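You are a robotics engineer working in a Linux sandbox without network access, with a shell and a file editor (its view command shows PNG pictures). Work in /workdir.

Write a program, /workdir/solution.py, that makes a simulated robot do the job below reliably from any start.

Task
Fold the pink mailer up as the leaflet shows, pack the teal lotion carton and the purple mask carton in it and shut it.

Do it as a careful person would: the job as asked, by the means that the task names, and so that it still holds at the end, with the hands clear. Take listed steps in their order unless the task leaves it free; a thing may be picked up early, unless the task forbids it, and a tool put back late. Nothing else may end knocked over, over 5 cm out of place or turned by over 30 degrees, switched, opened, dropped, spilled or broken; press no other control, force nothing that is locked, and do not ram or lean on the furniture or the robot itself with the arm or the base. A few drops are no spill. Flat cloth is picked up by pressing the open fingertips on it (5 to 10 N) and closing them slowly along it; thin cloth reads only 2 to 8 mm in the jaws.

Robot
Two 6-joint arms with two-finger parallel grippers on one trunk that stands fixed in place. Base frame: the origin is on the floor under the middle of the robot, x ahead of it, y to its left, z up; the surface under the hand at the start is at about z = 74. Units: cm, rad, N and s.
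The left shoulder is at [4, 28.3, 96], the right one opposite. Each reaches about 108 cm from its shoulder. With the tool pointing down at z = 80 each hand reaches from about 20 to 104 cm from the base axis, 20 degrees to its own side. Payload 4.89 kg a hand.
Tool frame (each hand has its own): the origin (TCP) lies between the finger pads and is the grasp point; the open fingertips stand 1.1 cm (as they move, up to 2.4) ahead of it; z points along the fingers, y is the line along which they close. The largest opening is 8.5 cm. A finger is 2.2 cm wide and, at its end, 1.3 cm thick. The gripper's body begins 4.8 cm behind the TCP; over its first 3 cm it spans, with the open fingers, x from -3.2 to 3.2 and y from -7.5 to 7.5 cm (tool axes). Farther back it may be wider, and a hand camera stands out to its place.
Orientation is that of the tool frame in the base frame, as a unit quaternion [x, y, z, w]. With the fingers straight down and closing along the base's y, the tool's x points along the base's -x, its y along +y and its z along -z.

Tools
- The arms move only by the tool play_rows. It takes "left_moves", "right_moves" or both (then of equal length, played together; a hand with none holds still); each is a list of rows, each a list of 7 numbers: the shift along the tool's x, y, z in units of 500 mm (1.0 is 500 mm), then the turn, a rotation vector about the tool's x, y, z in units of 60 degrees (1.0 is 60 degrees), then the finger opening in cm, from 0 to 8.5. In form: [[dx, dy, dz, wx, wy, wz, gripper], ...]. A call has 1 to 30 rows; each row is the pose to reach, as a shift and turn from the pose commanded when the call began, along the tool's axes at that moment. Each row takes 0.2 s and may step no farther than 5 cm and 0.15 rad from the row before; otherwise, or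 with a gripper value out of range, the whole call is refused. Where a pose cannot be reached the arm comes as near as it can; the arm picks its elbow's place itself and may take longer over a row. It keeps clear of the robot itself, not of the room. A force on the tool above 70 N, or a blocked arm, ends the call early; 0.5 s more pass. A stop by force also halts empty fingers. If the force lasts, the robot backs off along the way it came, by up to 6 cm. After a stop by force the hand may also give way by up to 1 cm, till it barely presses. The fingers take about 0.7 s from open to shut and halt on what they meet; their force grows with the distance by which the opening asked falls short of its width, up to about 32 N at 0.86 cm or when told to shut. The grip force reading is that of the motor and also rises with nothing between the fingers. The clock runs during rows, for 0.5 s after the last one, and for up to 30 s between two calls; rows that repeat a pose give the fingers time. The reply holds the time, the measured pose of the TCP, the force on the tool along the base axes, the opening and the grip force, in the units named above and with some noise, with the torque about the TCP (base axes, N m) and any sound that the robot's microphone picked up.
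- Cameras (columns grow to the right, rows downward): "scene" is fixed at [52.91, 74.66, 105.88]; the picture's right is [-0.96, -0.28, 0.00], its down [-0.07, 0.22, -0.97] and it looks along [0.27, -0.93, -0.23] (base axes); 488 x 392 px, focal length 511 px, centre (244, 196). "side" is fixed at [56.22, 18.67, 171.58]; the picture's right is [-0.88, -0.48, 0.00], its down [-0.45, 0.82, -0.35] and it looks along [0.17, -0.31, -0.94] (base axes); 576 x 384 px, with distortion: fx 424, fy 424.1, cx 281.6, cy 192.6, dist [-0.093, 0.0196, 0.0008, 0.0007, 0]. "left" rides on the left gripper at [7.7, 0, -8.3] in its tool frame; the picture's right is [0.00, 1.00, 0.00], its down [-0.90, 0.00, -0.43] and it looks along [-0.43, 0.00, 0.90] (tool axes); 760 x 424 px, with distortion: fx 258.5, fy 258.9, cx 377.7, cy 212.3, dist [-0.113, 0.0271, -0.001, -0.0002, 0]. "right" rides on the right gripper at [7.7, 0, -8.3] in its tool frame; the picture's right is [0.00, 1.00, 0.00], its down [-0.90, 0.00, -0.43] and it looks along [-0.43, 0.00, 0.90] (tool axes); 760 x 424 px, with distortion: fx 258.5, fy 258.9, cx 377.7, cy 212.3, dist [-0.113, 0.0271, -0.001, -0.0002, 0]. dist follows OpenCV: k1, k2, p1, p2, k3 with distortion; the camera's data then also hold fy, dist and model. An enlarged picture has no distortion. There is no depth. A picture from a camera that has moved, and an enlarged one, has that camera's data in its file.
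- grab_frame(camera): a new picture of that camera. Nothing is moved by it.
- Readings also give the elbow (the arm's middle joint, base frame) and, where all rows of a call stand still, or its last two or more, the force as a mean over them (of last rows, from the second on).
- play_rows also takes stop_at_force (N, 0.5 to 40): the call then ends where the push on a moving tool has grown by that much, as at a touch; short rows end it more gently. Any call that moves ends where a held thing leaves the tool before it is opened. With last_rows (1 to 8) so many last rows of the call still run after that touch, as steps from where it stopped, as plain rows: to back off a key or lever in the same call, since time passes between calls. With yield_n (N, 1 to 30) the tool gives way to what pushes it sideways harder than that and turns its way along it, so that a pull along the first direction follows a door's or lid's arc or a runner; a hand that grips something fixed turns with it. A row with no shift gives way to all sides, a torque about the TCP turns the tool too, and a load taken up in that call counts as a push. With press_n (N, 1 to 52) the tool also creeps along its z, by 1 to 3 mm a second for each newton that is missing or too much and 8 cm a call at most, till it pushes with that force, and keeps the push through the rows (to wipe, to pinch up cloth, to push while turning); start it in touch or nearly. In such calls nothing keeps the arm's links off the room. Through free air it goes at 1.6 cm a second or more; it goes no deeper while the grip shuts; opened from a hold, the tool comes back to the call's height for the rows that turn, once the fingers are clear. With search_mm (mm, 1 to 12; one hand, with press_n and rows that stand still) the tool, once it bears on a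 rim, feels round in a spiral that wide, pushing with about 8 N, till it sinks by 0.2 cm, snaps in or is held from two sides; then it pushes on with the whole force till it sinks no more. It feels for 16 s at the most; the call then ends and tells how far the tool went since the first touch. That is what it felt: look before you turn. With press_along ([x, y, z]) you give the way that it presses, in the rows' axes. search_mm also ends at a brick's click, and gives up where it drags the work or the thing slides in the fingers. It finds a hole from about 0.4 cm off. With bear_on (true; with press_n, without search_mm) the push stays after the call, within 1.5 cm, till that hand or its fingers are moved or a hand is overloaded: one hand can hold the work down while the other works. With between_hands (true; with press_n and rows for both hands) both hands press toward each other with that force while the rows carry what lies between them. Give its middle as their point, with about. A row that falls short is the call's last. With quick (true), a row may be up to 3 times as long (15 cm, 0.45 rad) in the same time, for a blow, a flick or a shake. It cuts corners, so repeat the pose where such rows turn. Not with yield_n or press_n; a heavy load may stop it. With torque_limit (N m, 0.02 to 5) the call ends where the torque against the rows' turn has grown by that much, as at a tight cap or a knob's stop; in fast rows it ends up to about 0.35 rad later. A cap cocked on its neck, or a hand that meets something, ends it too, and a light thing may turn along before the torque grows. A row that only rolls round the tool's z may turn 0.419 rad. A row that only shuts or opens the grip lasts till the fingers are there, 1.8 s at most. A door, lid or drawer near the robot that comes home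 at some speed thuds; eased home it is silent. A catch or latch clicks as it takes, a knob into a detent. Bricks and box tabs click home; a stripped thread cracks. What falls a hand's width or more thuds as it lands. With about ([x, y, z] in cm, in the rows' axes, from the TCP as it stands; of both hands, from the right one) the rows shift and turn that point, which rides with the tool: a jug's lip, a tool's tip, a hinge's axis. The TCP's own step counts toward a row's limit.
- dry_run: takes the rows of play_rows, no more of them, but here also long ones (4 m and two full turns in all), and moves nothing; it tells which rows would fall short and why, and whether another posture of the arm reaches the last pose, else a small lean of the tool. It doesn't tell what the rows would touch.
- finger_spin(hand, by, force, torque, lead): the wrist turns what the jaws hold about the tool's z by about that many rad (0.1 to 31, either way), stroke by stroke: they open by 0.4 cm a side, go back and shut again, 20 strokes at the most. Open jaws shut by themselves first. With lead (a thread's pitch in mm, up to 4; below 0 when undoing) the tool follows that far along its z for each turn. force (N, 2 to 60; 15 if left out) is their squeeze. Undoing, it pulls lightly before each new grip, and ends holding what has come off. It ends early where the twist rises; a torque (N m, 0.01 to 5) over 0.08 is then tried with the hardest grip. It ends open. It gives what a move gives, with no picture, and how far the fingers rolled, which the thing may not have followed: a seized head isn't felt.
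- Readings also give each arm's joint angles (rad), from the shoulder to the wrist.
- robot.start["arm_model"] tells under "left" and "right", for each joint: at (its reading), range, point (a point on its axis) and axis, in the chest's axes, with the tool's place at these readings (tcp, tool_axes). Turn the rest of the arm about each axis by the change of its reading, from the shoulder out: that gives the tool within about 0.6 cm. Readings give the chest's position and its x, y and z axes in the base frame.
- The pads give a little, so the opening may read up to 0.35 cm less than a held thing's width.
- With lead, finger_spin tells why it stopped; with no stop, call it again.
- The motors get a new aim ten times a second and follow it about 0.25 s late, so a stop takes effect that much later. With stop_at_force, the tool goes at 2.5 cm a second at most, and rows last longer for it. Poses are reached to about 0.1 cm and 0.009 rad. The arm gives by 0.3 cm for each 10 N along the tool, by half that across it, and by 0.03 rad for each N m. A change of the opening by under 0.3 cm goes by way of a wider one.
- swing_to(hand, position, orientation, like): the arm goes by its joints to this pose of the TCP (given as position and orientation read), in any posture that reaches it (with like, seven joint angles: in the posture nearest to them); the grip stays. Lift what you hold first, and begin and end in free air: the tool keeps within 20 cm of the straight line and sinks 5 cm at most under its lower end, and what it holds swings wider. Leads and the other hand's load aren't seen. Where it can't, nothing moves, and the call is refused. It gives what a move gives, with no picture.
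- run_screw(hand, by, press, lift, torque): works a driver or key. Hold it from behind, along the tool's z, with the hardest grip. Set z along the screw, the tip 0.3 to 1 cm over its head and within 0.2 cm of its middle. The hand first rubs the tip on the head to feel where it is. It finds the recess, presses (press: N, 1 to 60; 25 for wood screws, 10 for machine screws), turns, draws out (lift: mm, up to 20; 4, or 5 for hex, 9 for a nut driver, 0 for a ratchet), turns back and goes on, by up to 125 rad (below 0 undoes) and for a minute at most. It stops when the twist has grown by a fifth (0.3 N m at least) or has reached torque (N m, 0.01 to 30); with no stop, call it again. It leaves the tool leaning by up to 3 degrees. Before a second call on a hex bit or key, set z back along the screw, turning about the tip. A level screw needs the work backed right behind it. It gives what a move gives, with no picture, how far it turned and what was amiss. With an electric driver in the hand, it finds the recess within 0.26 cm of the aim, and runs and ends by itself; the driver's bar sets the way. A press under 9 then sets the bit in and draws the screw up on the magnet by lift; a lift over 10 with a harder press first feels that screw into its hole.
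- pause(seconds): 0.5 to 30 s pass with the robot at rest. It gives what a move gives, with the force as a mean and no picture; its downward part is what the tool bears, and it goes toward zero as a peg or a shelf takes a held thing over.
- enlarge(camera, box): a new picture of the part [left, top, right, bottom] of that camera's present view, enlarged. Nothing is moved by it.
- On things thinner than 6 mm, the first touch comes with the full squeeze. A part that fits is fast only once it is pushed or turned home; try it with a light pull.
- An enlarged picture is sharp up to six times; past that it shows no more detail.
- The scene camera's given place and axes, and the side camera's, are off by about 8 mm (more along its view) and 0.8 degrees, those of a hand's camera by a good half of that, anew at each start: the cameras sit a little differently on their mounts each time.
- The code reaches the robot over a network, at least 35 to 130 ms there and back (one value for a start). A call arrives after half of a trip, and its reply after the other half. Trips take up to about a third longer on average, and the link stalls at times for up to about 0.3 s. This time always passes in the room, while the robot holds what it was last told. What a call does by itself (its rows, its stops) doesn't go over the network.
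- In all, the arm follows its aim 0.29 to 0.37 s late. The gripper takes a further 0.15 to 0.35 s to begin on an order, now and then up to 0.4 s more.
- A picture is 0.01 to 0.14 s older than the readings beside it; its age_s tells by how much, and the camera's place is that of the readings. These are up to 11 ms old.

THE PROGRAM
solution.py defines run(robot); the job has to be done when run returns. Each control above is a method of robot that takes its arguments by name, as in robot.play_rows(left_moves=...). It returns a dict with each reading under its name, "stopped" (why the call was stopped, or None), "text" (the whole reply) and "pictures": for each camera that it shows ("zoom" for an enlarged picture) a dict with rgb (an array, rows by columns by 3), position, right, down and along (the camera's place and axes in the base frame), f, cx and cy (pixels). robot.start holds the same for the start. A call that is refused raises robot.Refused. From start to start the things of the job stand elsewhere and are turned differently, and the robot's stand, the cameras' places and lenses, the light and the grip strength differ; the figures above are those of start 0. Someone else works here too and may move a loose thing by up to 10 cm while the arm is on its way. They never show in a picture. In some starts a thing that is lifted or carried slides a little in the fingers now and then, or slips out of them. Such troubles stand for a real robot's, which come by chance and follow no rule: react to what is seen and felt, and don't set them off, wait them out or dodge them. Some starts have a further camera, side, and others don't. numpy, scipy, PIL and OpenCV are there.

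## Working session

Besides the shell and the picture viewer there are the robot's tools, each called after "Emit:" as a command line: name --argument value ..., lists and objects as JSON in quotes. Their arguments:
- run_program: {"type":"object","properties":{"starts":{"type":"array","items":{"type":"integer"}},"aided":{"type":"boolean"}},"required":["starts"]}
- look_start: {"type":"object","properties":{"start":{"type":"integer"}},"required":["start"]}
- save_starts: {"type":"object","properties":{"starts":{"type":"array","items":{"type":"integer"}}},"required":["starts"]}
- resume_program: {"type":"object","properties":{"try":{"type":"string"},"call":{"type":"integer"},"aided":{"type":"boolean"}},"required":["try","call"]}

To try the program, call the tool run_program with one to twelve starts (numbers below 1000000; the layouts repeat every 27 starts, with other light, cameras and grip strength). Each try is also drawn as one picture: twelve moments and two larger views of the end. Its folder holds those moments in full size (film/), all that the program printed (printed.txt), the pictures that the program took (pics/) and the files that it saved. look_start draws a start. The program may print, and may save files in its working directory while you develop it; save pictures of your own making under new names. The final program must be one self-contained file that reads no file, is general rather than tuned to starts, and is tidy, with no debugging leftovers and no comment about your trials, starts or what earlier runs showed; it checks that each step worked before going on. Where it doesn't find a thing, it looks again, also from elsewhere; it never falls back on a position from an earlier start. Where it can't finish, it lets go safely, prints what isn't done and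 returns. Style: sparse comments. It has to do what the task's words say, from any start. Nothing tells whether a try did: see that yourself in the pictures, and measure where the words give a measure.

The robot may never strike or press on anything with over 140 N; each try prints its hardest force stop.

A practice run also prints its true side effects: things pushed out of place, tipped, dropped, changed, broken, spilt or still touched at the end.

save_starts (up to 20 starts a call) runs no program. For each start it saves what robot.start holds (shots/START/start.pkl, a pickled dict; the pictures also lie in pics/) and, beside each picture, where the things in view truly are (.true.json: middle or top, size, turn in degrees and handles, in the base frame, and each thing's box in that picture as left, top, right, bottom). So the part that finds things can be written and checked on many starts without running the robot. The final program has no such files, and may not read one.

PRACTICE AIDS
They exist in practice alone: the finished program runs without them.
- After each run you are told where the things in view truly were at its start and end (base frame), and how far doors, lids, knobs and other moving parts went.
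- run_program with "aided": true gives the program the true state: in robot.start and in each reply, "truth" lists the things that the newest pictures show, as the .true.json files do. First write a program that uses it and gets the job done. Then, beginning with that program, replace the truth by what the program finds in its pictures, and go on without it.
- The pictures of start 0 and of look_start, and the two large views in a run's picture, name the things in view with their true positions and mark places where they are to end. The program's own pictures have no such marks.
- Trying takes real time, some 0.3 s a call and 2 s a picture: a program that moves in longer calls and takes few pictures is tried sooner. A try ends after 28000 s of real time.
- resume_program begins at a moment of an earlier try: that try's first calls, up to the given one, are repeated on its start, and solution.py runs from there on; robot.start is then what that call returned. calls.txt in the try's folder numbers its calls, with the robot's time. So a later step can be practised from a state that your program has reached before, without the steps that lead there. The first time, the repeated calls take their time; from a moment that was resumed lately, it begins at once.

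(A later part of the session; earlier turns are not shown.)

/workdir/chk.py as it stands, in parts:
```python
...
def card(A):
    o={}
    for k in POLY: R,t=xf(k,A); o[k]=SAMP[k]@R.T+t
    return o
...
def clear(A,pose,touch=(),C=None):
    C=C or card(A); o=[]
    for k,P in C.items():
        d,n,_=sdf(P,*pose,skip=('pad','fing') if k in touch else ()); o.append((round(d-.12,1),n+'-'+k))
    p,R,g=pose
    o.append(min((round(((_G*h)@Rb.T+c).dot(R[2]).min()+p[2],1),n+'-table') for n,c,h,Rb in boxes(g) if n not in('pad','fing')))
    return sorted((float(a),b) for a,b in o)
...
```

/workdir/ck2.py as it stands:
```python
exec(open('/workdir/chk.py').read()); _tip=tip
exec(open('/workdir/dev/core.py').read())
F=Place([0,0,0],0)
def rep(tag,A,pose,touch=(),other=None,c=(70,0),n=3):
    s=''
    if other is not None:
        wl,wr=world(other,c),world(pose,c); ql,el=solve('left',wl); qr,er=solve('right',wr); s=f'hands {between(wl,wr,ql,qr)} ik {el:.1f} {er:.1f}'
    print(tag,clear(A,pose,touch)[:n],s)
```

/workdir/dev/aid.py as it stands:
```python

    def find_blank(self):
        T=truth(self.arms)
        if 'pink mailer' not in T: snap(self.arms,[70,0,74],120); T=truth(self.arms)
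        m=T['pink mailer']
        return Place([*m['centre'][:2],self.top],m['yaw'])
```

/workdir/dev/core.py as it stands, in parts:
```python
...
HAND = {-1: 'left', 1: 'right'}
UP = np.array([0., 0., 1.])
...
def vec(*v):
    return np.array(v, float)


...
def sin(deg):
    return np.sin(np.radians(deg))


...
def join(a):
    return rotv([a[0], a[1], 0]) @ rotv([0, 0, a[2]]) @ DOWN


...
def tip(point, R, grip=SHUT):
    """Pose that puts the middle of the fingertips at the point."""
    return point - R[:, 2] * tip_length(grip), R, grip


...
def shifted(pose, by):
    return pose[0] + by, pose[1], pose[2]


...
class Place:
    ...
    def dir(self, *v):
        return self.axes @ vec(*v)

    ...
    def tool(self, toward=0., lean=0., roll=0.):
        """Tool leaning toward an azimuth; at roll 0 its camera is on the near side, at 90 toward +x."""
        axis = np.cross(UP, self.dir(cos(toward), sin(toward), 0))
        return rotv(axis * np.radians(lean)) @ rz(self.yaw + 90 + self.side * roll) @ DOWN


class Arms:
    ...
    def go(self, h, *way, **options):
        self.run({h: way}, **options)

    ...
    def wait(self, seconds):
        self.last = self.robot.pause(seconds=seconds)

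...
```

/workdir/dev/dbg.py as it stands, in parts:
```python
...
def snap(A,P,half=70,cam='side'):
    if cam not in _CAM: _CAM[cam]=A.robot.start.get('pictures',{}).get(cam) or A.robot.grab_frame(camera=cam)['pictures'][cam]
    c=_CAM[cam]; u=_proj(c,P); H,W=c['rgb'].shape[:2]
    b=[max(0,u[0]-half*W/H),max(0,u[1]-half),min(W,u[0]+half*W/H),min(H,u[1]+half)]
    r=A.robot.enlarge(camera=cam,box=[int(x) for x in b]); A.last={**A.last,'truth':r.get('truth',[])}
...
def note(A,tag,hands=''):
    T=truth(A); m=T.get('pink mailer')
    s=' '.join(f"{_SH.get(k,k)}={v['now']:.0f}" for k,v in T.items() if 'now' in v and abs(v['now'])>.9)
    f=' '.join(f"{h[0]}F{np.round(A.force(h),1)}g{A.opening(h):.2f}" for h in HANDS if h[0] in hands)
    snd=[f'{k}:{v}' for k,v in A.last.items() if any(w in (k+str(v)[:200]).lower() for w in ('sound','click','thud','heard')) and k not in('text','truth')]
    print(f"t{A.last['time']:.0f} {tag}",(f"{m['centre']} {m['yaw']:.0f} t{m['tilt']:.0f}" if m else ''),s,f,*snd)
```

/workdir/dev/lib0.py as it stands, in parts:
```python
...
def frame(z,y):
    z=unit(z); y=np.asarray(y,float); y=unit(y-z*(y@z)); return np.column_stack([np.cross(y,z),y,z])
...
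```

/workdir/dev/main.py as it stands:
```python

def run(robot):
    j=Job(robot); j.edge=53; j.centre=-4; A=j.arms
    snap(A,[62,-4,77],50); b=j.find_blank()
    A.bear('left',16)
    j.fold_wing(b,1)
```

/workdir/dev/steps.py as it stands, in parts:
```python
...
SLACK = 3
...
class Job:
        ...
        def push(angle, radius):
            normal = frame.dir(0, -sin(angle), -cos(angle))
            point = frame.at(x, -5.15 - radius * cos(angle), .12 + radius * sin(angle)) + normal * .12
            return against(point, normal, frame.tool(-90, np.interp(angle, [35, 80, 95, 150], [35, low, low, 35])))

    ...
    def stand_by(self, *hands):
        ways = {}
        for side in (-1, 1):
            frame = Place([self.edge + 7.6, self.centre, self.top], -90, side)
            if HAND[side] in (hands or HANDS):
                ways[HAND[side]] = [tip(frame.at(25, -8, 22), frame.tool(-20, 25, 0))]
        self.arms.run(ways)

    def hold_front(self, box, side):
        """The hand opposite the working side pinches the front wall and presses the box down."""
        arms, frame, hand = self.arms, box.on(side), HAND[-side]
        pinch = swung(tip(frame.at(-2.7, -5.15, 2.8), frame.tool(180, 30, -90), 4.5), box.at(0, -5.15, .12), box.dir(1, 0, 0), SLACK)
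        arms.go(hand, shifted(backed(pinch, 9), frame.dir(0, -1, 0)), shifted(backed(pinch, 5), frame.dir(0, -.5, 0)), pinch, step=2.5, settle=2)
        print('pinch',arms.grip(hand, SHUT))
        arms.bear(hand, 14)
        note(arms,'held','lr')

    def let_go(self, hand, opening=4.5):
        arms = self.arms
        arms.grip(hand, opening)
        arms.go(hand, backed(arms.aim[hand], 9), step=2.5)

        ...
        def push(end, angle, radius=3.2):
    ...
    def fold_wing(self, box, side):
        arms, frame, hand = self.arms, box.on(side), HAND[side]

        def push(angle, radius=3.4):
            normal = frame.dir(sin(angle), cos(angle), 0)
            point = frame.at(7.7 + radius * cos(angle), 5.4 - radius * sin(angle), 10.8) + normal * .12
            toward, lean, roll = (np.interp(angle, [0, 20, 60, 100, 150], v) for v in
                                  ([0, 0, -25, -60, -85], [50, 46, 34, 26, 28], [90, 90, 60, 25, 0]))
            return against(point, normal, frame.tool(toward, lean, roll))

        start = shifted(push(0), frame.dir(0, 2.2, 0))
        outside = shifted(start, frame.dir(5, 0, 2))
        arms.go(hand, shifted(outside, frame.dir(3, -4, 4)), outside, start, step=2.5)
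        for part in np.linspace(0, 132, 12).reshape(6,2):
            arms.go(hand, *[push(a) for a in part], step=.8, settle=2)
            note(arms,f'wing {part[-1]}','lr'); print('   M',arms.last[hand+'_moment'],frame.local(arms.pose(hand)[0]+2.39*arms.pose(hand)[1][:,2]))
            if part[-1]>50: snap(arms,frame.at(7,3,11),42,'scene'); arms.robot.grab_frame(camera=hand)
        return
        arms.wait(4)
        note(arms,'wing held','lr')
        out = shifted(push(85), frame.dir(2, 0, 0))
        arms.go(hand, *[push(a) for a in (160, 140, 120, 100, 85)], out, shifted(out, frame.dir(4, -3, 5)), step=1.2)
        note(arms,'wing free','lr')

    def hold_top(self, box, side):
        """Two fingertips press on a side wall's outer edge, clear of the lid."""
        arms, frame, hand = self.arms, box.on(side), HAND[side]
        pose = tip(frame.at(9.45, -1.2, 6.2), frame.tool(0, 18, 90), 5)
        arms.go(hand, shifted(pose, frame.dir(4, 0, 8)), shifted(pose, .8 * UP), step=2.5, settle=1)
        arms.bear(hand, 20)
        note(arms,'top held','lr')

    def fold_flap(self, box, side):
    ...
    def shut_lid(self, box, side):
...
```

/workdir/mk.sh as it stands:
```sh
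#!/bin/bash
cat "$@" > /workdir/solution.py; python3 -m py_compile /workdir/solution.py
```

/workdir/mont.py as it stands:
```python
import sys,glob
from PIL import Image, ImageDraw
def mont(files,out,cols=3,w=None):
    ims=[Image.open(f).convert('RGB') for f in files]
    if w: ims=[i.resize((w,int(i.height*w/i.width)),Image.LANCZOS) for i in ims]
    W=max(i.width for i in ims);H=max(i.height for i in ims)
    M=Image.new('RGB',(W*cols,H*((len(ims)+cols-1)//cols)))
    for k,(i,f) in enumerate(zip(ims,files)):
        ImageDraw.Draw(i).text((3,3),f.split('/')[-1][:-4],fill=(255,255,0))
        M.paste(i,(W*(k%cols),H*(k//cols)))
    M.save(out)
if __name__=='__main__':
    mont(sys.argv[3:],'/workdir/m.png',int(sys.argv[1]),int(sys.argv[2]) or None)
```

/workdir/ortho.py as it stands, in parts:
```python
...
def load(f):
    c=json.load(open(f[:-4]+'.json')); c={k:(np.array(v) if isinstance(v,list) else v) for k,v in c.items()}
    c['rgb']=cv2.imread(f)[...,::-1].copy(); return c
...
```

View /workdir/m.png

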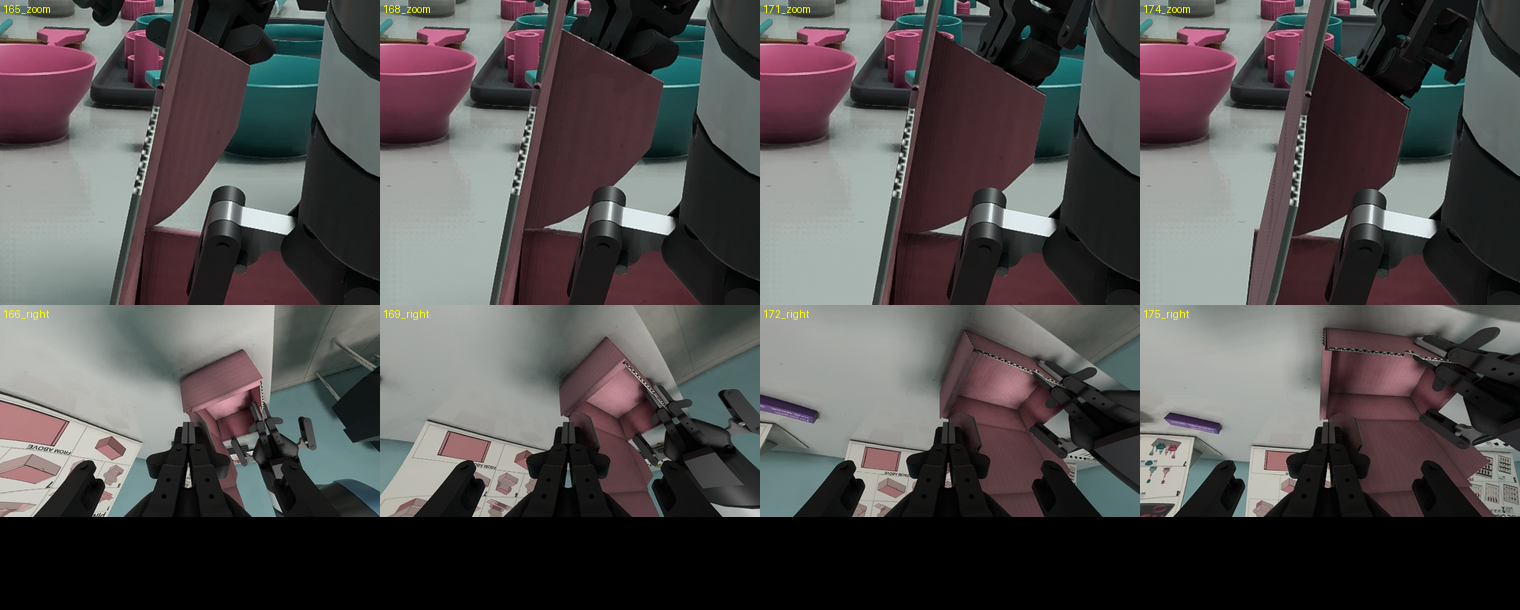

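```bash
cd /workdir; python3 - <<'E'
s=open('dev/steps.py').read()
a=s.index("        for part in np.linspace(0, 132, 12)"); b=s.index("        arms.wait(4)")
s=s[:a]+'''        for part in np.linspace(0, 180, 18).reshape(6,3):
            arms.go(hand, *[push(a) for a in part], step=.8)
            note(arms,f'wing {part[-1]:.0f}','lr')
'''+s[b:]
s=s.replace("def push(angle, radius=3.4):","def push(angle, radius=4.3):").replace("5.4 - radius * sin(angle), 10.8)","np.interp(angle, [100, 170], [4.8, 5.6]) - radius * sin(angle), 11.6)")
s=s.replace("start = shifted(push(0), frame.dir(0, 2.2, 0))","start = shifted(push(0), frame.dir(0, 2.6, 0))")
s=s.replace("def hold_front(self, box, side):","def hold_front(self, box, side, slack=SLACK):").replace("box.dir(1, 0, 0), SLACK)","box.dir(1, 0, 0), slack)")
open('dev/steps.py','w').write(s)
open('dev/main.py','w').write('''
def run(robot):
    j=Job(robot); j.edge=53; j.centre=-4; A=j.arms
    j.let_go('left'); j.stand_by()
    for side in (1,-1):
        snap(A,[62,-4,82],110,'scene'); b=j.find_blank()
        j.hold_front(b,side,-1.5); j.fold_wing(b,side)
        j.let_go(HAND[-side]); j.stand_by()
    snap(A,b.origin+8*UP,110,'scene'); b=j.find_blank()
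    j.hold_top(b,-1); j.fold_flap(b,1); j.shut_lid(b,1)
    A.go('left',shifted(A.aim['left'],UP),shifted(A.aim['left'],8*UP),step=1); j.stand_by(); A.wait(10)
    snap(A,b.origin+8*UP,110,'scene'); snap(A,b.origin,50); note(A,'end')
''')
E
./mk.sh dev/core.py dev/dbg.py dev/steps.py dev/aid.py dev/main.py
```

```text
(no output)
```

Emit:
resume_program --try "runs/028_start5" --call 117 --aided true

```text
start 5: the program ran to its end; ended at 499 s after 66 calls; force stops 0; side effects: none; picture: runs/030_start5/film.png
truly, at the start (base frame, cm): pink mailer middle [76.1, -19.8, 74.1], turned 76.0 degrees; teal lotion carton middle [84.9, 19.5, 74.9], turned -20.0 degrees; pink mailer inside top [75.7, -19.7, 74.3], turned 76.0 degrees; purple mask carton middle [84.9, -42.8, 74.9], turned -107.0 degrees; pink mailer right lid wing middle [62.6, -6.3, 74.1], turned to 0.0 degrees (shut 90.0, open 0.0); pink mailer right back ear middle [70.8, -7.5, 74.1], turned to 0.0 degrees (shut 90.0, open 0.0); pink mailer right inner wall middle [80.5, -1.8, 74.1], turned to -0.0 degrees (shut 90.0, open 0.0); pink mailer right wall top middle [79.7, -5.0, 74.1], turned to -0.0 degrees (shut 90.0, open 0.0); pink mailer left lid wing middle [58.0, -25.6, 74.1], turned to 0.0 degrees (shut 90.0, open 0.0); pink mailer tuck flap middle [52.9, -14.2, 74.1], turned to -0.0 degrees (shut 90.0, open 0.0); pink mailer lid middle [60.3, -16.0, 74.1], turned to -0.0 degrees (shut 90.0, open 0.0); pink mailer right outer wall middle [78.9, -8.3, 74.1], turned to -0.0 degrees (shut 90.0, open 0.0); pink mailer left back ear middle [65.7, -28.4, 74.1], turned to 0.0 degrees (shut 90.0, open 0.0); pink mailer back wall middle [68.1, -17.9, 74.1], turned to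 -0.0 degrees (shut 90.0, open 0.0); pink mailer left inner wall middle [71.7, -37.9, 74.1], turned to -0.0 degrees (shut 90.0, open 0.0); pink mailer left wall top middle [72.5, -34.7, 74.1], turned to -0.0 degrees (shut 90.0, open 0.0)
truly, at the end (base frame, cm): pink mailer middle [62.1, -3.9, 74.1], turned -88.0 degrees; teal lotion carton middle [84.9, 19.5, 74.9], turned -20.0 degrees; purple mask carton middle [84.9, -42.8, 74.9], turned -107.0 degrees; pink mailer right wall top middle [62.4, -12.4, 80.3], turned to 84.2 degrees (shut 90.0, open 0.0); pink mailer left wall top middle [61.8, 4.6, 80.3], turned to 81.8 degrees (shut 90.0, open 0.0); pink mailer right front ear middle [59.1, -12.5, 77.3], turned to 89.4 degrees (shut 90.0, open 0.0); pink mailer left front ear middle [58.6, 4.5, 77.3], turned to 89.4 degrees (shut 90.0, open 0.0); pink mailer right outer wall middle [62.4, -12.7, 77.2], turned to 89.6 degrees (shut 90.0, open 0.0); pink mailer left outer wall middle [61.8, 5.0, 77.2], turned to 89.6 degrees (shut 90.0, open 0.0); pink mailer right inner wall middle [62.4, -12.0, 77.4], turned to 95.1 degrees (shut 90.0, open 0.0); pink mailer right lid wing middle [62.5, -11.4, 77.8], turned to 94.9 degrees (shut 90.0, open 0.0); pink mailer left inner wall middle [61.8, 4.3, 77.4], turned to 97.5 degrees (shut 90.0, open 0.0); pink mailer left lid wing middle [62.0, 3.5, 77.8], turned to 97.4 degrees (shut 90.0, open 0.0); pink mailer right back ear middle [65.3, -12.3, 77.0], turned to 89.5 degrees (shut 90.0, open 0.0); pink mailer lid middle [62.2, -3.9, 80.0], turned to 91.4 degrees (shut 90.0, open 0.0); pink mailer front wall middle [56.6, -4.1, 77.1], turned to 82.7 degrees (shut 90.0, open 0.0)
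truly, parts that move: pink mailer right lid wing turns from 90 (shut) to 0 (open) degrees: 0 at the start, 0 to 167.9 on the way, 94.9 at the end; pink mailer right back ear turns from 90 (shut) to 0 (open) degrees: 0 at the start, 0 to 89.5 on the way, 89.5 at the end; pink mailer right inner wall turns from 90 (shut) to 0 (open) degrees: -0 at the start, -0 to 95.3 on the way, 95.1 at the end; pink mailer right wall top turns from 90 (shut) to 0 (open) degrees: -0 at the start, -0 to 84.2 on the way, 84.2 at the end; pink mailer left lid wing turns from 90 (shut) to 0 (open) degrees: 0 at the start, 0 to 168.1 on the way, 97.4 at the end; pink mailer tuck flap turns from 90 (shut) to 0 (open) degrees: -0 at the start, -1.1 to 112.7 on the way, 88 at the end; pink mailer lid turns from 90 (shut) to 0 (open) degrees: -0 at the start, -4.2 to 91.4 on the way, 91.4 at the end; pink mailer right outer wall turns from 90 (shut) to 0 (open) degrees: -0 at the start, -0 to 89.6 on the way, 89.6 at the end
[-1.4 -1.1 12.8]g0.29
t398 wing held [62.1, -3.9, 74.1] -88 t0 lw=167 F=91 L=-4 rfe=90 ri=95 rt=84 ro=90 lt=82 rbe=89 B=83 lbe=89 lF[-0.7  0.   0.3]g0.00 rF[-2.2 -0.2 14.2]g0.29
t403 wing free [62.1, -3.9, 74.1] -88 t0 F=91 rfe=90 ri=95 rt=84 ro=90 rbe=89 B=83 rw=95 lfe=90 li=98 lw=98 lt=82 lF[-0.5 -0.1 -1.1]g0.00 rF[ 0.2 -2.1 12.6]g0.29
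t416 top held [62.1, -3.9, 74.2] -88 t0 lt=82 lo=90 li=98 lfe=90 lbe=89 lw=98 F=91 B=83 L=-2 rt=84 rw=95 lF[-1.   0.4 17.1]g5.16 rF[ 0.   0.  -0.1]g0.02
flap pinch 0.3
t426 flap [62.1, -3.9, 74.1] -88 t0 T=27 lt=82 lo=90 li=98 lfe=90 lw=98 lbe=89 L=6 rw=95 F=91 B=87 rt=84 lF[-1.2  0.7 20.2]g5.16 rF[-1.2 -2.6  4.9]g0.30
t429 flap [62.1, -3.9, 74.1] -88 t0 T=58 lt=82 lo=90 li=98 lw=98 lfe=90 lbe=89 L=8 rw=95 F=91 B=87 rt=84 lF[-1.2 -0.9 19.2]g5.16 rF[-0.9 -1.2  9.3]g0.30
t431 flap [62.1, -3.9, 74.1] -88 t0 T=91 lt=82 lo=90 li=98 lw=98 lfe=90 L=9 lbe=89 rw=95 F=91 rt=84 B=87 lF[ 0.3  0.9 19.5]g5.16 rF[-2.8 -2.7 19. ]g0.30
t440 flap held [62.1, -3.8, 74.1] -88 t0 T=91 lt=82 lo=90 li=98 lfe=90 lw=98 L=9 lbe=89 rw=95 F=91 rt=84 B=87 lF[-0.4  0.5 19. ]g5.16 rF[-1.7 -1.7 18. ]g0.30
t446 flap free [62.1, -3.8, 74.2] -88 t0 lt=82 lo=90 li=98 lfe=90 lw=98 lbe=90 T=52 F=91 L=1 B=88 rw=95 rt=84 lF[-0.7  0.5 18.2]g5.16 rF[-0.5  0.7  0. ]g5.00
t453 lid 50 [62.1, -3.9, 74.1] -88 t0 T=52 lt=82 lw=98 lo=90 li=98 lfe=90 L=50 lbe=90 F=91 rw=95 rt=84 B=91 lF[-0.8  0.1 19. ]g5.16 rF[2.  1.4 1.7]g8.55
t458 flap 75 [62.1, -3.9, 74.1] -88 t0 lt=82 lw=97 T=79 L=52 lo=90 li=98 lfe=90 lbe=90 rw=95 F=91 rt=84 B=91 lF[ 0.6  0.3 19.1]g5.16 rF[-2.5 -0.6  2.5]g4.84
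t460 flap 110 [62.1, -3.9, 74.1] -88 t0 lt=82 T=113 lw=97 L=56 lo=90 li=98 lfe=90 lbe=90 F=91 rw=95 rt=84 B=90 lF[ 0.2  0.3 19.1]g5.16 rF[-3.5  0.9  3.4]g3.72
t462 entered [62.1, -3.9, 74.1] -88 t0 T=109 lt=82 lw=97 L=66 lo=90 li=98 lfe=90 F=91 lbe=90 rw=95 rt=84 rfe=90 lF[-0.7 -0.4 19.1]g5.16 rF[-3.4 -2.2  3.3]g3.74
t467 shut [62.1, -3.9, 74.1] -88 t0 lt=82 F=83 T=88 lo=90 lw=97 li=98 lfe=90 lbe=90 L=91 rfe=89 rw=95 rt=84 lF[ 0.1  0.6 19. ]g5.16 rF[-0.8 -1.5  6.5]g8.53
t477 shut held [62.1, -3.9, 74.1] -88 t0 lt=82 F=83 T=88 lo=90 lw=97 li=98 lfe=90 lbe=90 L=91 rfe=89 rw=95 rt=84 lF[-0.3  0.8 19. ]g5.16 rF[ 0.3 -1.4  7.1]g8.53
t480 lid free [62.1, -3.9, 74.1] -88 t0 lt=82 lo=90 lw=97 li=98 lfe=90 lbe=90 L=91 T=88 F=83 B=91 rt=84 rfe=89 lF[ 0.8  1.3 19.1]g5.16 rF[ 0.   0.5 -0.2]g8.51
t498 end [62.1, -3.9, 74.1] -88 t0 rt=84 lt=82 rfe=89 lfe=89 ro=90 lo=90 ri=95 rw=95 li=98 lw=97 rbe=90 lbe=90
```

```bash
cd /workdir; head -22 runs/030_start5/printed.txt | cut -c1-170; python3 mont.py 3 500 $(ls runs/030_start5/pics/*zoom.png | tail -6)
```

```text
pinch 0.3
t335 held [62.1, -3.9, 74.1] -88 t0 F=91 lfe=90 li=98 lo=90 lt=82 lbe=89 B=87 rfe=90 ri=95 rt=84 ro=90 lF[-1.2  0.8 12. ]g0.33 rF[0.  0.1 0.1]g0.00
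t342 wing 21 [62.1, -3.9, 74.2] -88 t0 F=91 rw=11 lfe=90 li=98 lo=90 lt=82 lbe=90 rt=84 B=91 rbe=90 ro=90 ri=95 lF[-1.6  0.3 13.2]g0.33 rF[ 2.1 -0.5 -0.3]g0.00
t344 wing 53 [62.1, -3.9, 74.1] -88 t0 F=91 rw=45 lfe=90 li=98 lo=90 lt=82 rt=84 lbe=90 B=91 ro=90 ri=95 rbe=90 lF[-3.7  1.7 14.2]g0.33 rF[ 1.4 -2.   0.9]g0.00
t346 wing 85 [62.1, -3.9, 74.1] -88 t0 F=91 rw=84 lfe=90 li=98 lo=90 lt=82 rt=84 lbe=90 ri=95 ro=90 B=91 rfe=90 lF[-4.2  1.7 14.6]g0.33 rF[ 1.  -0.8 -0.9]g0.00
t348 wing 116 [62.1, -3.9, 74.1] -88 t0 F=91 rw=119 lfe=90 li=98 lo=90 lt=82 rt=84 lbe=90 L=2 ri=95 ro=90 lF[-4.8  1.9 14.9]g0.33 rF[ 0.  -1.2 -0.1]g0.00
t350 wing 148 [62.1, -3.9, 74.1] -88 t0 F=91 rw=152 lfe=90 li=98 L=-2 lo=90 lt=82 rt=84 lbe=90 ri=95 B=91 lF[-1.3  0.7 13.3]g0.30 rF[ 0.  -0.9  0.3]g0.00
t352 wing 180 [62.1, -3.8, 74.1] -88 t0 F=91 rw=168 L=-4 lfe=90 li=98 lo=90 lt=82 lbe=89 rt=84 B=85 rbe=89 lF[ 0.   1.  14.4]g0.30 rF[-0.7  0.3  0.6]g0.00
t356 wing held [62.2, -3.9, 74.1] -88 t0 F=91 rw=165 lfe=90 L=-4 li=98 lo=90 lt=82 rt=84 lbe=89 B=84 rbe=89 lF[-1.1  0.5 13.3]g0.30 rF[-0.6 -0.1  0.1]g0.00
t361 wing free [62.2, -3.9, 74.1] -88 t0 F=91 lfe=90 li=98 lo=90 lt=82 lbe=89 B=84 rfe=90 ri=95 rw=95 rt=84 ro=90 lF[ 0.9 -1.6 11.5]g0.30 rF[ 0.4 -0.7 -0.2]g0.00
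pinch 0.28
t376 held [62.0, -3.9, 74.1] -88 t0 F=91 rfe=90 ri=95 rt=84 ro=90 rbe=89 B=84 rw=95 lfe=90 li=98 lt=82 lo=90 lF[0.1 0.1 0. ]g0.00 rF[-3.3 -0.2 12.1]g0.28
t383 wing 21 [62.0, -3.8, 74.1] -88 t0 F=91 lw=11 rfe=90 ri=95 rt=84 ro=90 rbe=90 lt=82 rw=95 B=91 lbe=90 lo=90 lF[1.1 1.2 1. ]g0.00 rF[-4.3 -1.6 14.1]g0.29
t385 wing 53 [62.0, -3.8, 74.1] -88 t0 lw=45 F=91 rfe=90 ri=95 rt=84 ro=90 lt=82 rbe=90 rw=95 lo=90 li=98 lbe=90 lF[ 2.   1.6 -1.5]g0.00 rF[-4.  -1.7 14.5]g0.29
t387 wing 85 [62.0, -3.8, 74.1] -88 t0 lw=84 F=91 rfe=90 ri=95 lt=82 rt=84 ro=90 rbe=90 li=98 lo=90 rw=95 lbe=90 lF[ 1.   1.8 -0.7]g0.00 rF[-3.3 -1.2 15.1]g0.29
t389 wing 116 [62.0, -3.9, 74.1] -88 t0 lw=119 F=91 rfe=90 ri=95 lt=82 rt=84 ro=90 rbe=90 L=2 li=98 lo=90 lfe=90 lF[-0.1  1.7  0.3]g0.00 rF[-2.1 -0.3 14.1]g0.29
t391 wing 148 [62.1, -3.9, 74.1] -88 t0 lw=153 F=91 rfe=90 L=-2 ri=95 rt=84 ro=90 lt=82 rbe=90 li=98 lo=90 lF[-1.1  0.6  0.1]g0.00 rF[-2.1  0.7 15.4]g0.29
t394 wing 180 [62.1, -3.9, 74.1] -88 t0 lw=168 F=91 L=-4 rfe=90 ri=95 rt=84 ro=90 lt=82 rbe=89 B=83 lbe=89 lF[-0.7 -0.2  1.9]g0.00 rF[-1.4 -1.1 12.8]g0.29
t398 wing held [62.1, -3.9, 74.1] -88 t0 lw=167 F=91 L=-4 rfe=90 ri=95 rt=84 ro=90 lt=82 rbe=89 B=83 lbe=89 lF[-0.7  0.   0.3]g0.00 rF[-2.2 -0.2 14.2]g0.29
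t403 wing free [62.1, -3.9, 74.1] -88 t0 F=91 rfe=90 ri=95 rt=84 ro=90 rbe=89 B=83 rw=95 lfe=90 li=98 lw=98 lt=82 lF[-0.5 -0.1 -1.1]g0.00 rF[ 0.2 -2.1 12.6]g0.29
t416 top held [62.1, -3.9, 74.2] -88 t0 lt=82 lo=90 li=98 lfe=90 lbe=89 lw=98 F=91 B=83 L=-2 rt=84 rw=95 lF[-1.   0.4 17.1]g5.16 rF[ 0.   0.  -0.1]g0.02
flap pinch 0.3
```

View /workdir/m.png

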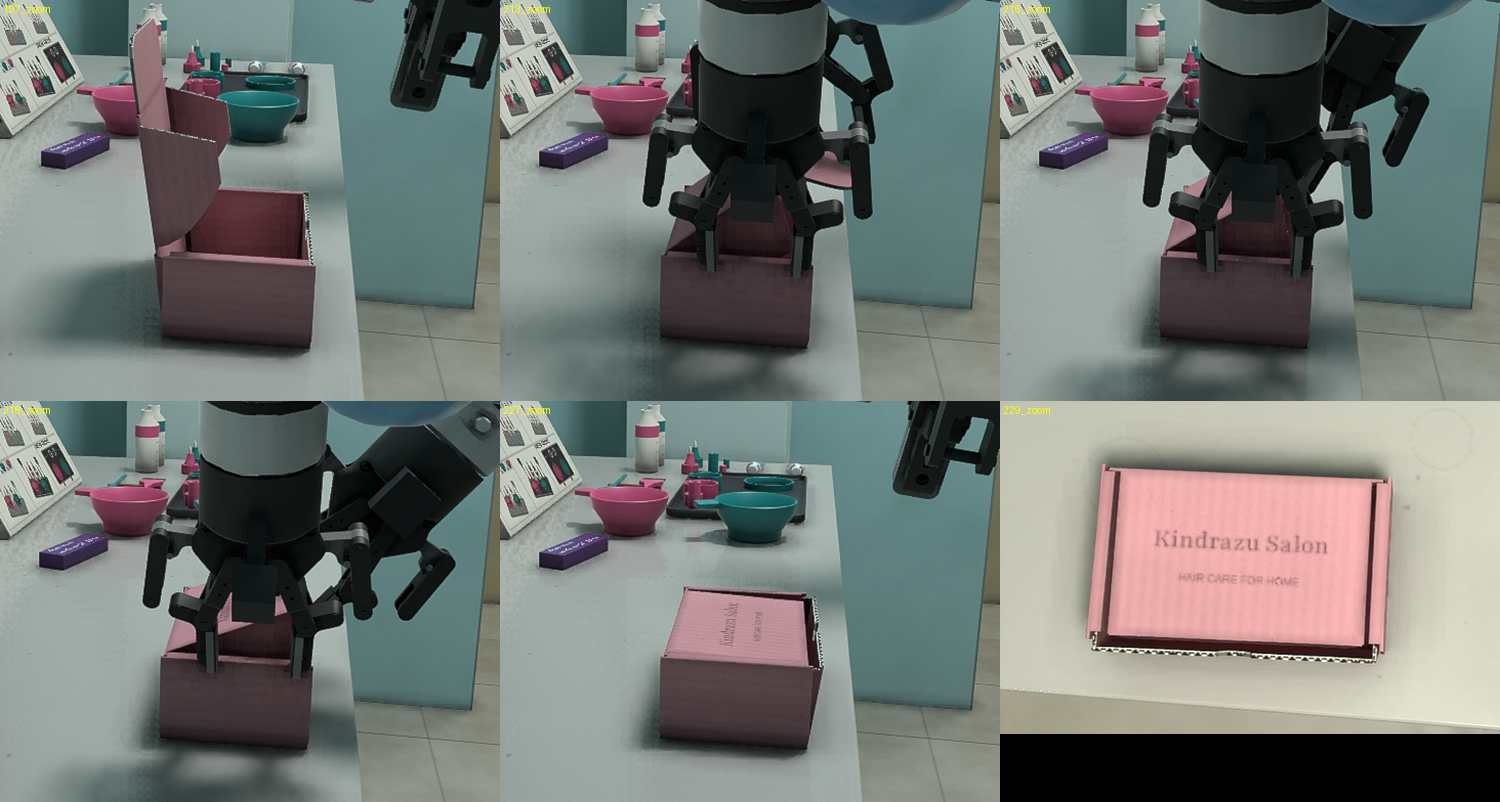

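```bash
cd /workdir
cat ortho.py; cat o27.py; python3 - <<'E'
import json,glob,pickle,numpy as np
for s in range(27):
    T={}
    for f in glob.glob(f'/workdir/shots/{s}/pics/*.true.json'):
        d=json.load(open(f)); d=d['things'] if isinstance(d,dict) else d
        for t in d: T[t['name']]=t
    st=pickle.load(open(f'/workdir/shots/{s}/start.pkl','rb'))
    g=lambda n:(f"{T[n]['centre'][0]:5.1f},{T[n]['centre'][1]:5.1f} {T[n]['yaw']:5.0f}" if n in T else '-')
    print(s,'M',g('pink mailer'),'| teal',g('teal lotion carton'),'| purple',g('purple mask carton'),'|',''.join(k[:2]+' ' for k in st['pictures']), T.get('teal lotion carton',{}).get('size'),T.get('purple mask carton',{}).get('size'), np.round(st['pictures']['scene']['position']))
E
```

```text
import json,numpy as np,cv2,sys
sys.path.insert(0,'dev'); from lib0 import *
def load(f):
    c=json.load(open(f[:-4]+'.json')); c={k:(np.array(v) if isinstance(v,list) else v) for k,v in c.items()}
    c['rgb']=cv2.imread(f)[...,::-1].copy(); return c
def plane(c,O,ex,ey,xr,yr,ppc,grid=1):
    xs=np.arange(xr[0],xr[1],1/ppc); ys=np.arange(yr[1],yr[0],-1/ppc)
    X,Y=np.meshgrid(xs,ys); P=O+X[...,None]*ex+Y[...,None]*ey
    u=project(c,P).astype(np.float32); im=cv2.remap(c['rgb'],u[...,0],u[...,1],cv2.INTER_CUBIC)
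    if grid:
        o=im.copy()
        for x in range(int(np.ceil(xr[0])),int(xr[1])+1,grid):
            px=int(round((x-xr[0])*ppc)); cv2.line(o,(px,0),(px,im.shape[0]),(255,255,0) if x%5==0 else (0,255,255),1)
            if x%5==0: cv2.putText(im,str(x),(px+2,12),0,.45,(255,0,0),1); cv2.putText(o,str(x),(px+2,12),0,.45,(255,0,0),1)
        for y in range(int(np.ceil(yr[0])),int(yr[1])+1,grid):
            py=int(round((yr[1]-y)*ppc)); cv2.line(o,(0,py),(im.shape[1],py),(255,255,0) if y%5==0 else (0,255,255),1)
            if y%5==0: cv2.putText(im,str(y),(2,py-2),0,.45,(255,0,0),1); cv2.putText(o,str(y),(2,py-2),0,.45,(255,0,0),1)
        im=cv2.addWeighted(im,.7,o,.3,0)
    return im
from ortho import *
import sys
ims=[]
for s in map(int,sys.argv[1:]):
    c=load(f'shots/{s}/pics/000_side.png') if 0 else None
    import glob
    f=sorted(glob.glob(f'shots/{s}/pics/*side.png'))[0]; c=load(f)
    im=plane(c,np.array([0,0,74.]),np.array([0,-1.,0]),np.array([1.,0,0]),(-70,70),(45,115),3.4,10)
    cv2.putText(im,str(s),(30,30),0,.8,(255,255,0),2); ims.append(im)
rows=[np.hstack(ims[i:i+3]) for i in range(0,len(ims),3)]
cv2.imwrite('m.png',np.vstack(rows)[...,::-1])
0 M  77.7, -6.1   -59 | teal  76.9, 20.4  -165 | purple  69.4,-35.1   -21 | sc ri le si  [9.0, 5.0, 1.8] [11.0, 3.4, 1.9] [ 53.  75. 106.]
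1 M  78.8,  0.6   119 | teal  71.6, 27.0   145 | purple  78.7,-25.8   180 | sc ri le si  [9.0, 5.0, 1.8] [11.0, 3.4, 1.9] [ 53.  84. 108.]
2 M  88.3, -7.7    72 | teal  95.0, 20.2   107 | purple  71.5,-33.9    90 | sc ri le si  [9.0, 5.0, 1.8] [11.0, 3.4, 1.9] [  32. -116.  111.]
3 M  86.9, 15.5    74 | teal  72.1, 38.1  -160 | purple  99.7,-15.4   142 | sc ri le si  [9.0, 5.0, 1.8] [11.0, 3.4, 1.9] [ 35.  87. 105.]
4 M  73.4, -2.7   -25 | teal  73.1, 35.2   -97 | purple  79.9,-31.2    82 | sc ri le si  [9.0, 5.0, 1.8] [11.0, 3.4, 1.9] [ 51. -77. 125.]
5 M  76.1,-19.8    76 | teal  84.9, 19.5   -20 | purple  84.9,-42.8  -107 | sc ri le si  [9.0, 5.0, 1.8] [11.0, 3.4, 1.9] [ 58.  71. 105.]
6 M  69.4, -6.4   -95 | teal  64.9, 23.5    62 | purple  83.8,-29.3   132 | sc ri le si  [9.0, 5.0, 1.8] [11.0, 3.4, 1.9] [ 30.  71. 107.]
7 M  69.0,  5.4   -92 | teal  85.5, 27.0   -47 | purple  81.1,-21.5    -8 | sc ri le si  [9.0, 5.0, 1.8] [11.0, 3.4, 1.9] [  5. -82. 130.]
8 M  70.5, -0.9   -53 | teal  70.9, 20.4   -97 | purple  75.8,-33.1   -32 | sc ri le si  [9.0, 5.0, 1.8] [11.0, 3.4, 1.9] [ 55. -85. 108.]
9 M  70.0,  9.9   -53 | teal  65.0, 31.5   -19 | purple  69.7,-20.4  -178 | sc ri le si  [9.0, 5.0, 1.8] [11.0, 3.4, 1.9] [ 28.  74. 120.]
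10 M  79.3, -3.8  -122 | teal  74.7, 21.3   100 | purple  89.4,-35.1  -132 | sc ri le si  [9.0, 5.0, 1.8] [11.0, 3.4, 1.9] [  38. -113.  139.]
11 M  71.7,  9.3   155 | teal  83.5, 25.0   135 | purple  80.7,-28.1   -23 | sc ri le si  [9.0, 5.0, 1.8] [11.0, 3.4, 1.9] [ 43. -71. 120.]
12 M  87.4, -3.6   123 | teal  89.0, 19.2   -26 | purple  87.5,-32.3  -113 | sc ri le si  [9.0, 5.0, 1.8] [11.0, 3.4, 1.9] [ 76. -87. 107.]
13 M  77.7,  0.1  -127 | teal  69.3, 29.1   -63 | purple  77.3,-27.7   -30 | sc ri le si  [9.0, 5.0, 1.8] [11.0, 3.4, 1.9] [ 59.  82. 127.]
14 M  81.1, 16.7   160 | teal  88.4, 36.0   -43 | purple  98.8,-16.2    -4 | sc ri le si  [9.0, 5.0, 1.8] [11.0, 3.4, 1.9] [ 40.  88. 117.]
15 M  70.1,  3.2   117 | teal  84.7, 41.5   161 | purple  74.6,-27.3    51 | sc ri le si  [9.0, 5.0, 1.8] [11.0, 3.4, 1.9] [ 24.  76. 113.]
16 M  77.1, -5.7  -127 | teal  65.9, 29.8  -137 | purple  77.8,-36.2    44 | sc ri le si  [9.0, 5.0, 1.8] [11.0, 3.4, 1.9] [   1. -103.  113.]
17 M  79.0, 14.4   -81 | teal  70.0, 39.8   -93 | purple  67.3,-12.7   -46 | sc ri le si  [9.0, 5.0, 1.8] [11.0, 3.4, 1.9] [ 12. -46. 108.]
18 M  79.7,-14.8   -17 | teal  72.8, 18.6   -29 | purple  70.1,-33.6    -5 | sc ri le si  [9.0, 5.0, 1.8] [11.0, 3.4, 1.9] [ 44. -78. 125.]
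19 M  80.1,  0.3  -170 | teal  75.2, 21.5   -93 | purple  68.5,-27.9   -71 | sc ri le si  [9.0, 5.0, 1.8] [11.0, 3.4, 1.9] [ 21. -67. 109.]
20 M  72.9, -6.3    40 | teal  89.2, 32.9  -125 | purple  87.5,-29.4  -108 | sc ri le si  [9.0, 5.0, 1.8] [11.0, 3.4, 1.9] [  8.  52. 109.]
21 M  79.8,-11.3   -42 | teal  74.8, 21.8   128 | purple  84.3,-35.9    76 | sc ri le si  [9.0, 5.0, 1.8] [11.0, 3.4, 1.9] [ -3. -99. 112.]
22 M  75.5,  1.2   -69 | teal  72.1, 31.4   124 | purple  84.4,-27.0    89 | sc ri le si  [9.0, 5.0, 1.8] [11.0, 3.4, 1.9] [ -6. -82. 133.]
23 M  80.5, 20.6  -137 | teal  70.3, 46.1    68 | purple  67.7, -4.5  -128 | sc ri le si  [9.0, 5.0, 1.8] [11.0, 3.4, 1.9] [ 17.  78. 123.]
24 M  69.0, 11.8   -19 | teal  70.6, 44.9    33 | purple  70.9,-16.0   102 | sc ri le si  [9.0, 5.0, 1.8] [11.0, 3.4, 1.9] [ 49. -67. 118.]
25 M  73.7,-20.5   -59 | teal  75.9, 18.5  -149 | purple  77.8,-44.6   -80 | sc ri le si  [9.0, 5.0, 1.8] [11.0, 3.4, 1.9] [  5.  73. 134.]
26 M  77.6, -6.0  -123 | teal  70.6, 14.6   -53 | purple  77.0,-34.5  -178 | sc ri le si  [9.0, 5.0, 1.8] [11.0, 3.4, 1.9] [ 34. -75. 108.]
```

```bash
cd /workdir; cat > t3.py <<'E'
exec(open('/workdir/ck2.py').read())
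B=dict(front=87,back=87,fear=90,bear=90,out=90,top=85,**{'in':95})
C=card(B); C={k:C[k] for k in ('front','back','lid','tuck','inL','inR','topL','topR')}
for g in (5,3.4):
  for phi in (0,10,15,20,25,30):
    best=None
    for y0 in np.arange(-2,1.6,.4):
        for z in np.arange(.6,7,.2):
            c=min(clear(B,tip(vec(0,y0,z),F.tool(-90,phi,90),gg),C=C)[0][0] for gg in (g,g+.8))
            if c>=.45:
                if best is None or z<best[1]: best=(y0,z)
                break
    print(g,phi,best and np.round(best,1), best and clear(B,tip(vec(0,*best),F.tool(-90,phi,90),g+.8),C=C)[:3])
E
python3 t3.py
```

```text
5 0 None None
5 10 None None
5 15 None None
5 20 [-0.   5.2] [(0.5, 'coup-lid'), (0.5, 'fing-front'), (1.8, 'coup-tuck')]
5 25 [0.4 5. ] [(0.5, 'fing-front'), (0.8, 'coup-lid'), (1.7, 'pad-back')]
5 30 [0.8 5.4] [(0.6, 'knob-front'), (1.1, 'coup-lid'), (1.7, 'pad-back')]
3.4 0 None None
3.4 10 [-1.2  5.2] [(0.5, 'coup-lid'), (0.5, 'fing-front'), (1.4, 'coup-tuck')]
3.4 15 [-0.8  4.2] [(0.5, 'fing-front'), (0.7, 'coup-lid'), (2.0, 'coup-tuck')]
3.4 20 [-0.4  4. ] [(0.5, 'fing-front'), (0.9, 'coup-lid'), (2.5, 'coup-tuck')]
3.4 25 [-0.   4.4] [(0.5, 'knob-front'), (1.3, 'coup-lid'), (2.5, 'fing-back')]
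3.4 30 [-0.   4.8] [(0.5, 'link-front'), (2.0, 'coup-lid'), (2.8, 'fing-back')]
```

```bash
cd /workdir; python3 o27.py 2 3 14 23 25 18 17 8 12
```

```text
(no output)
```

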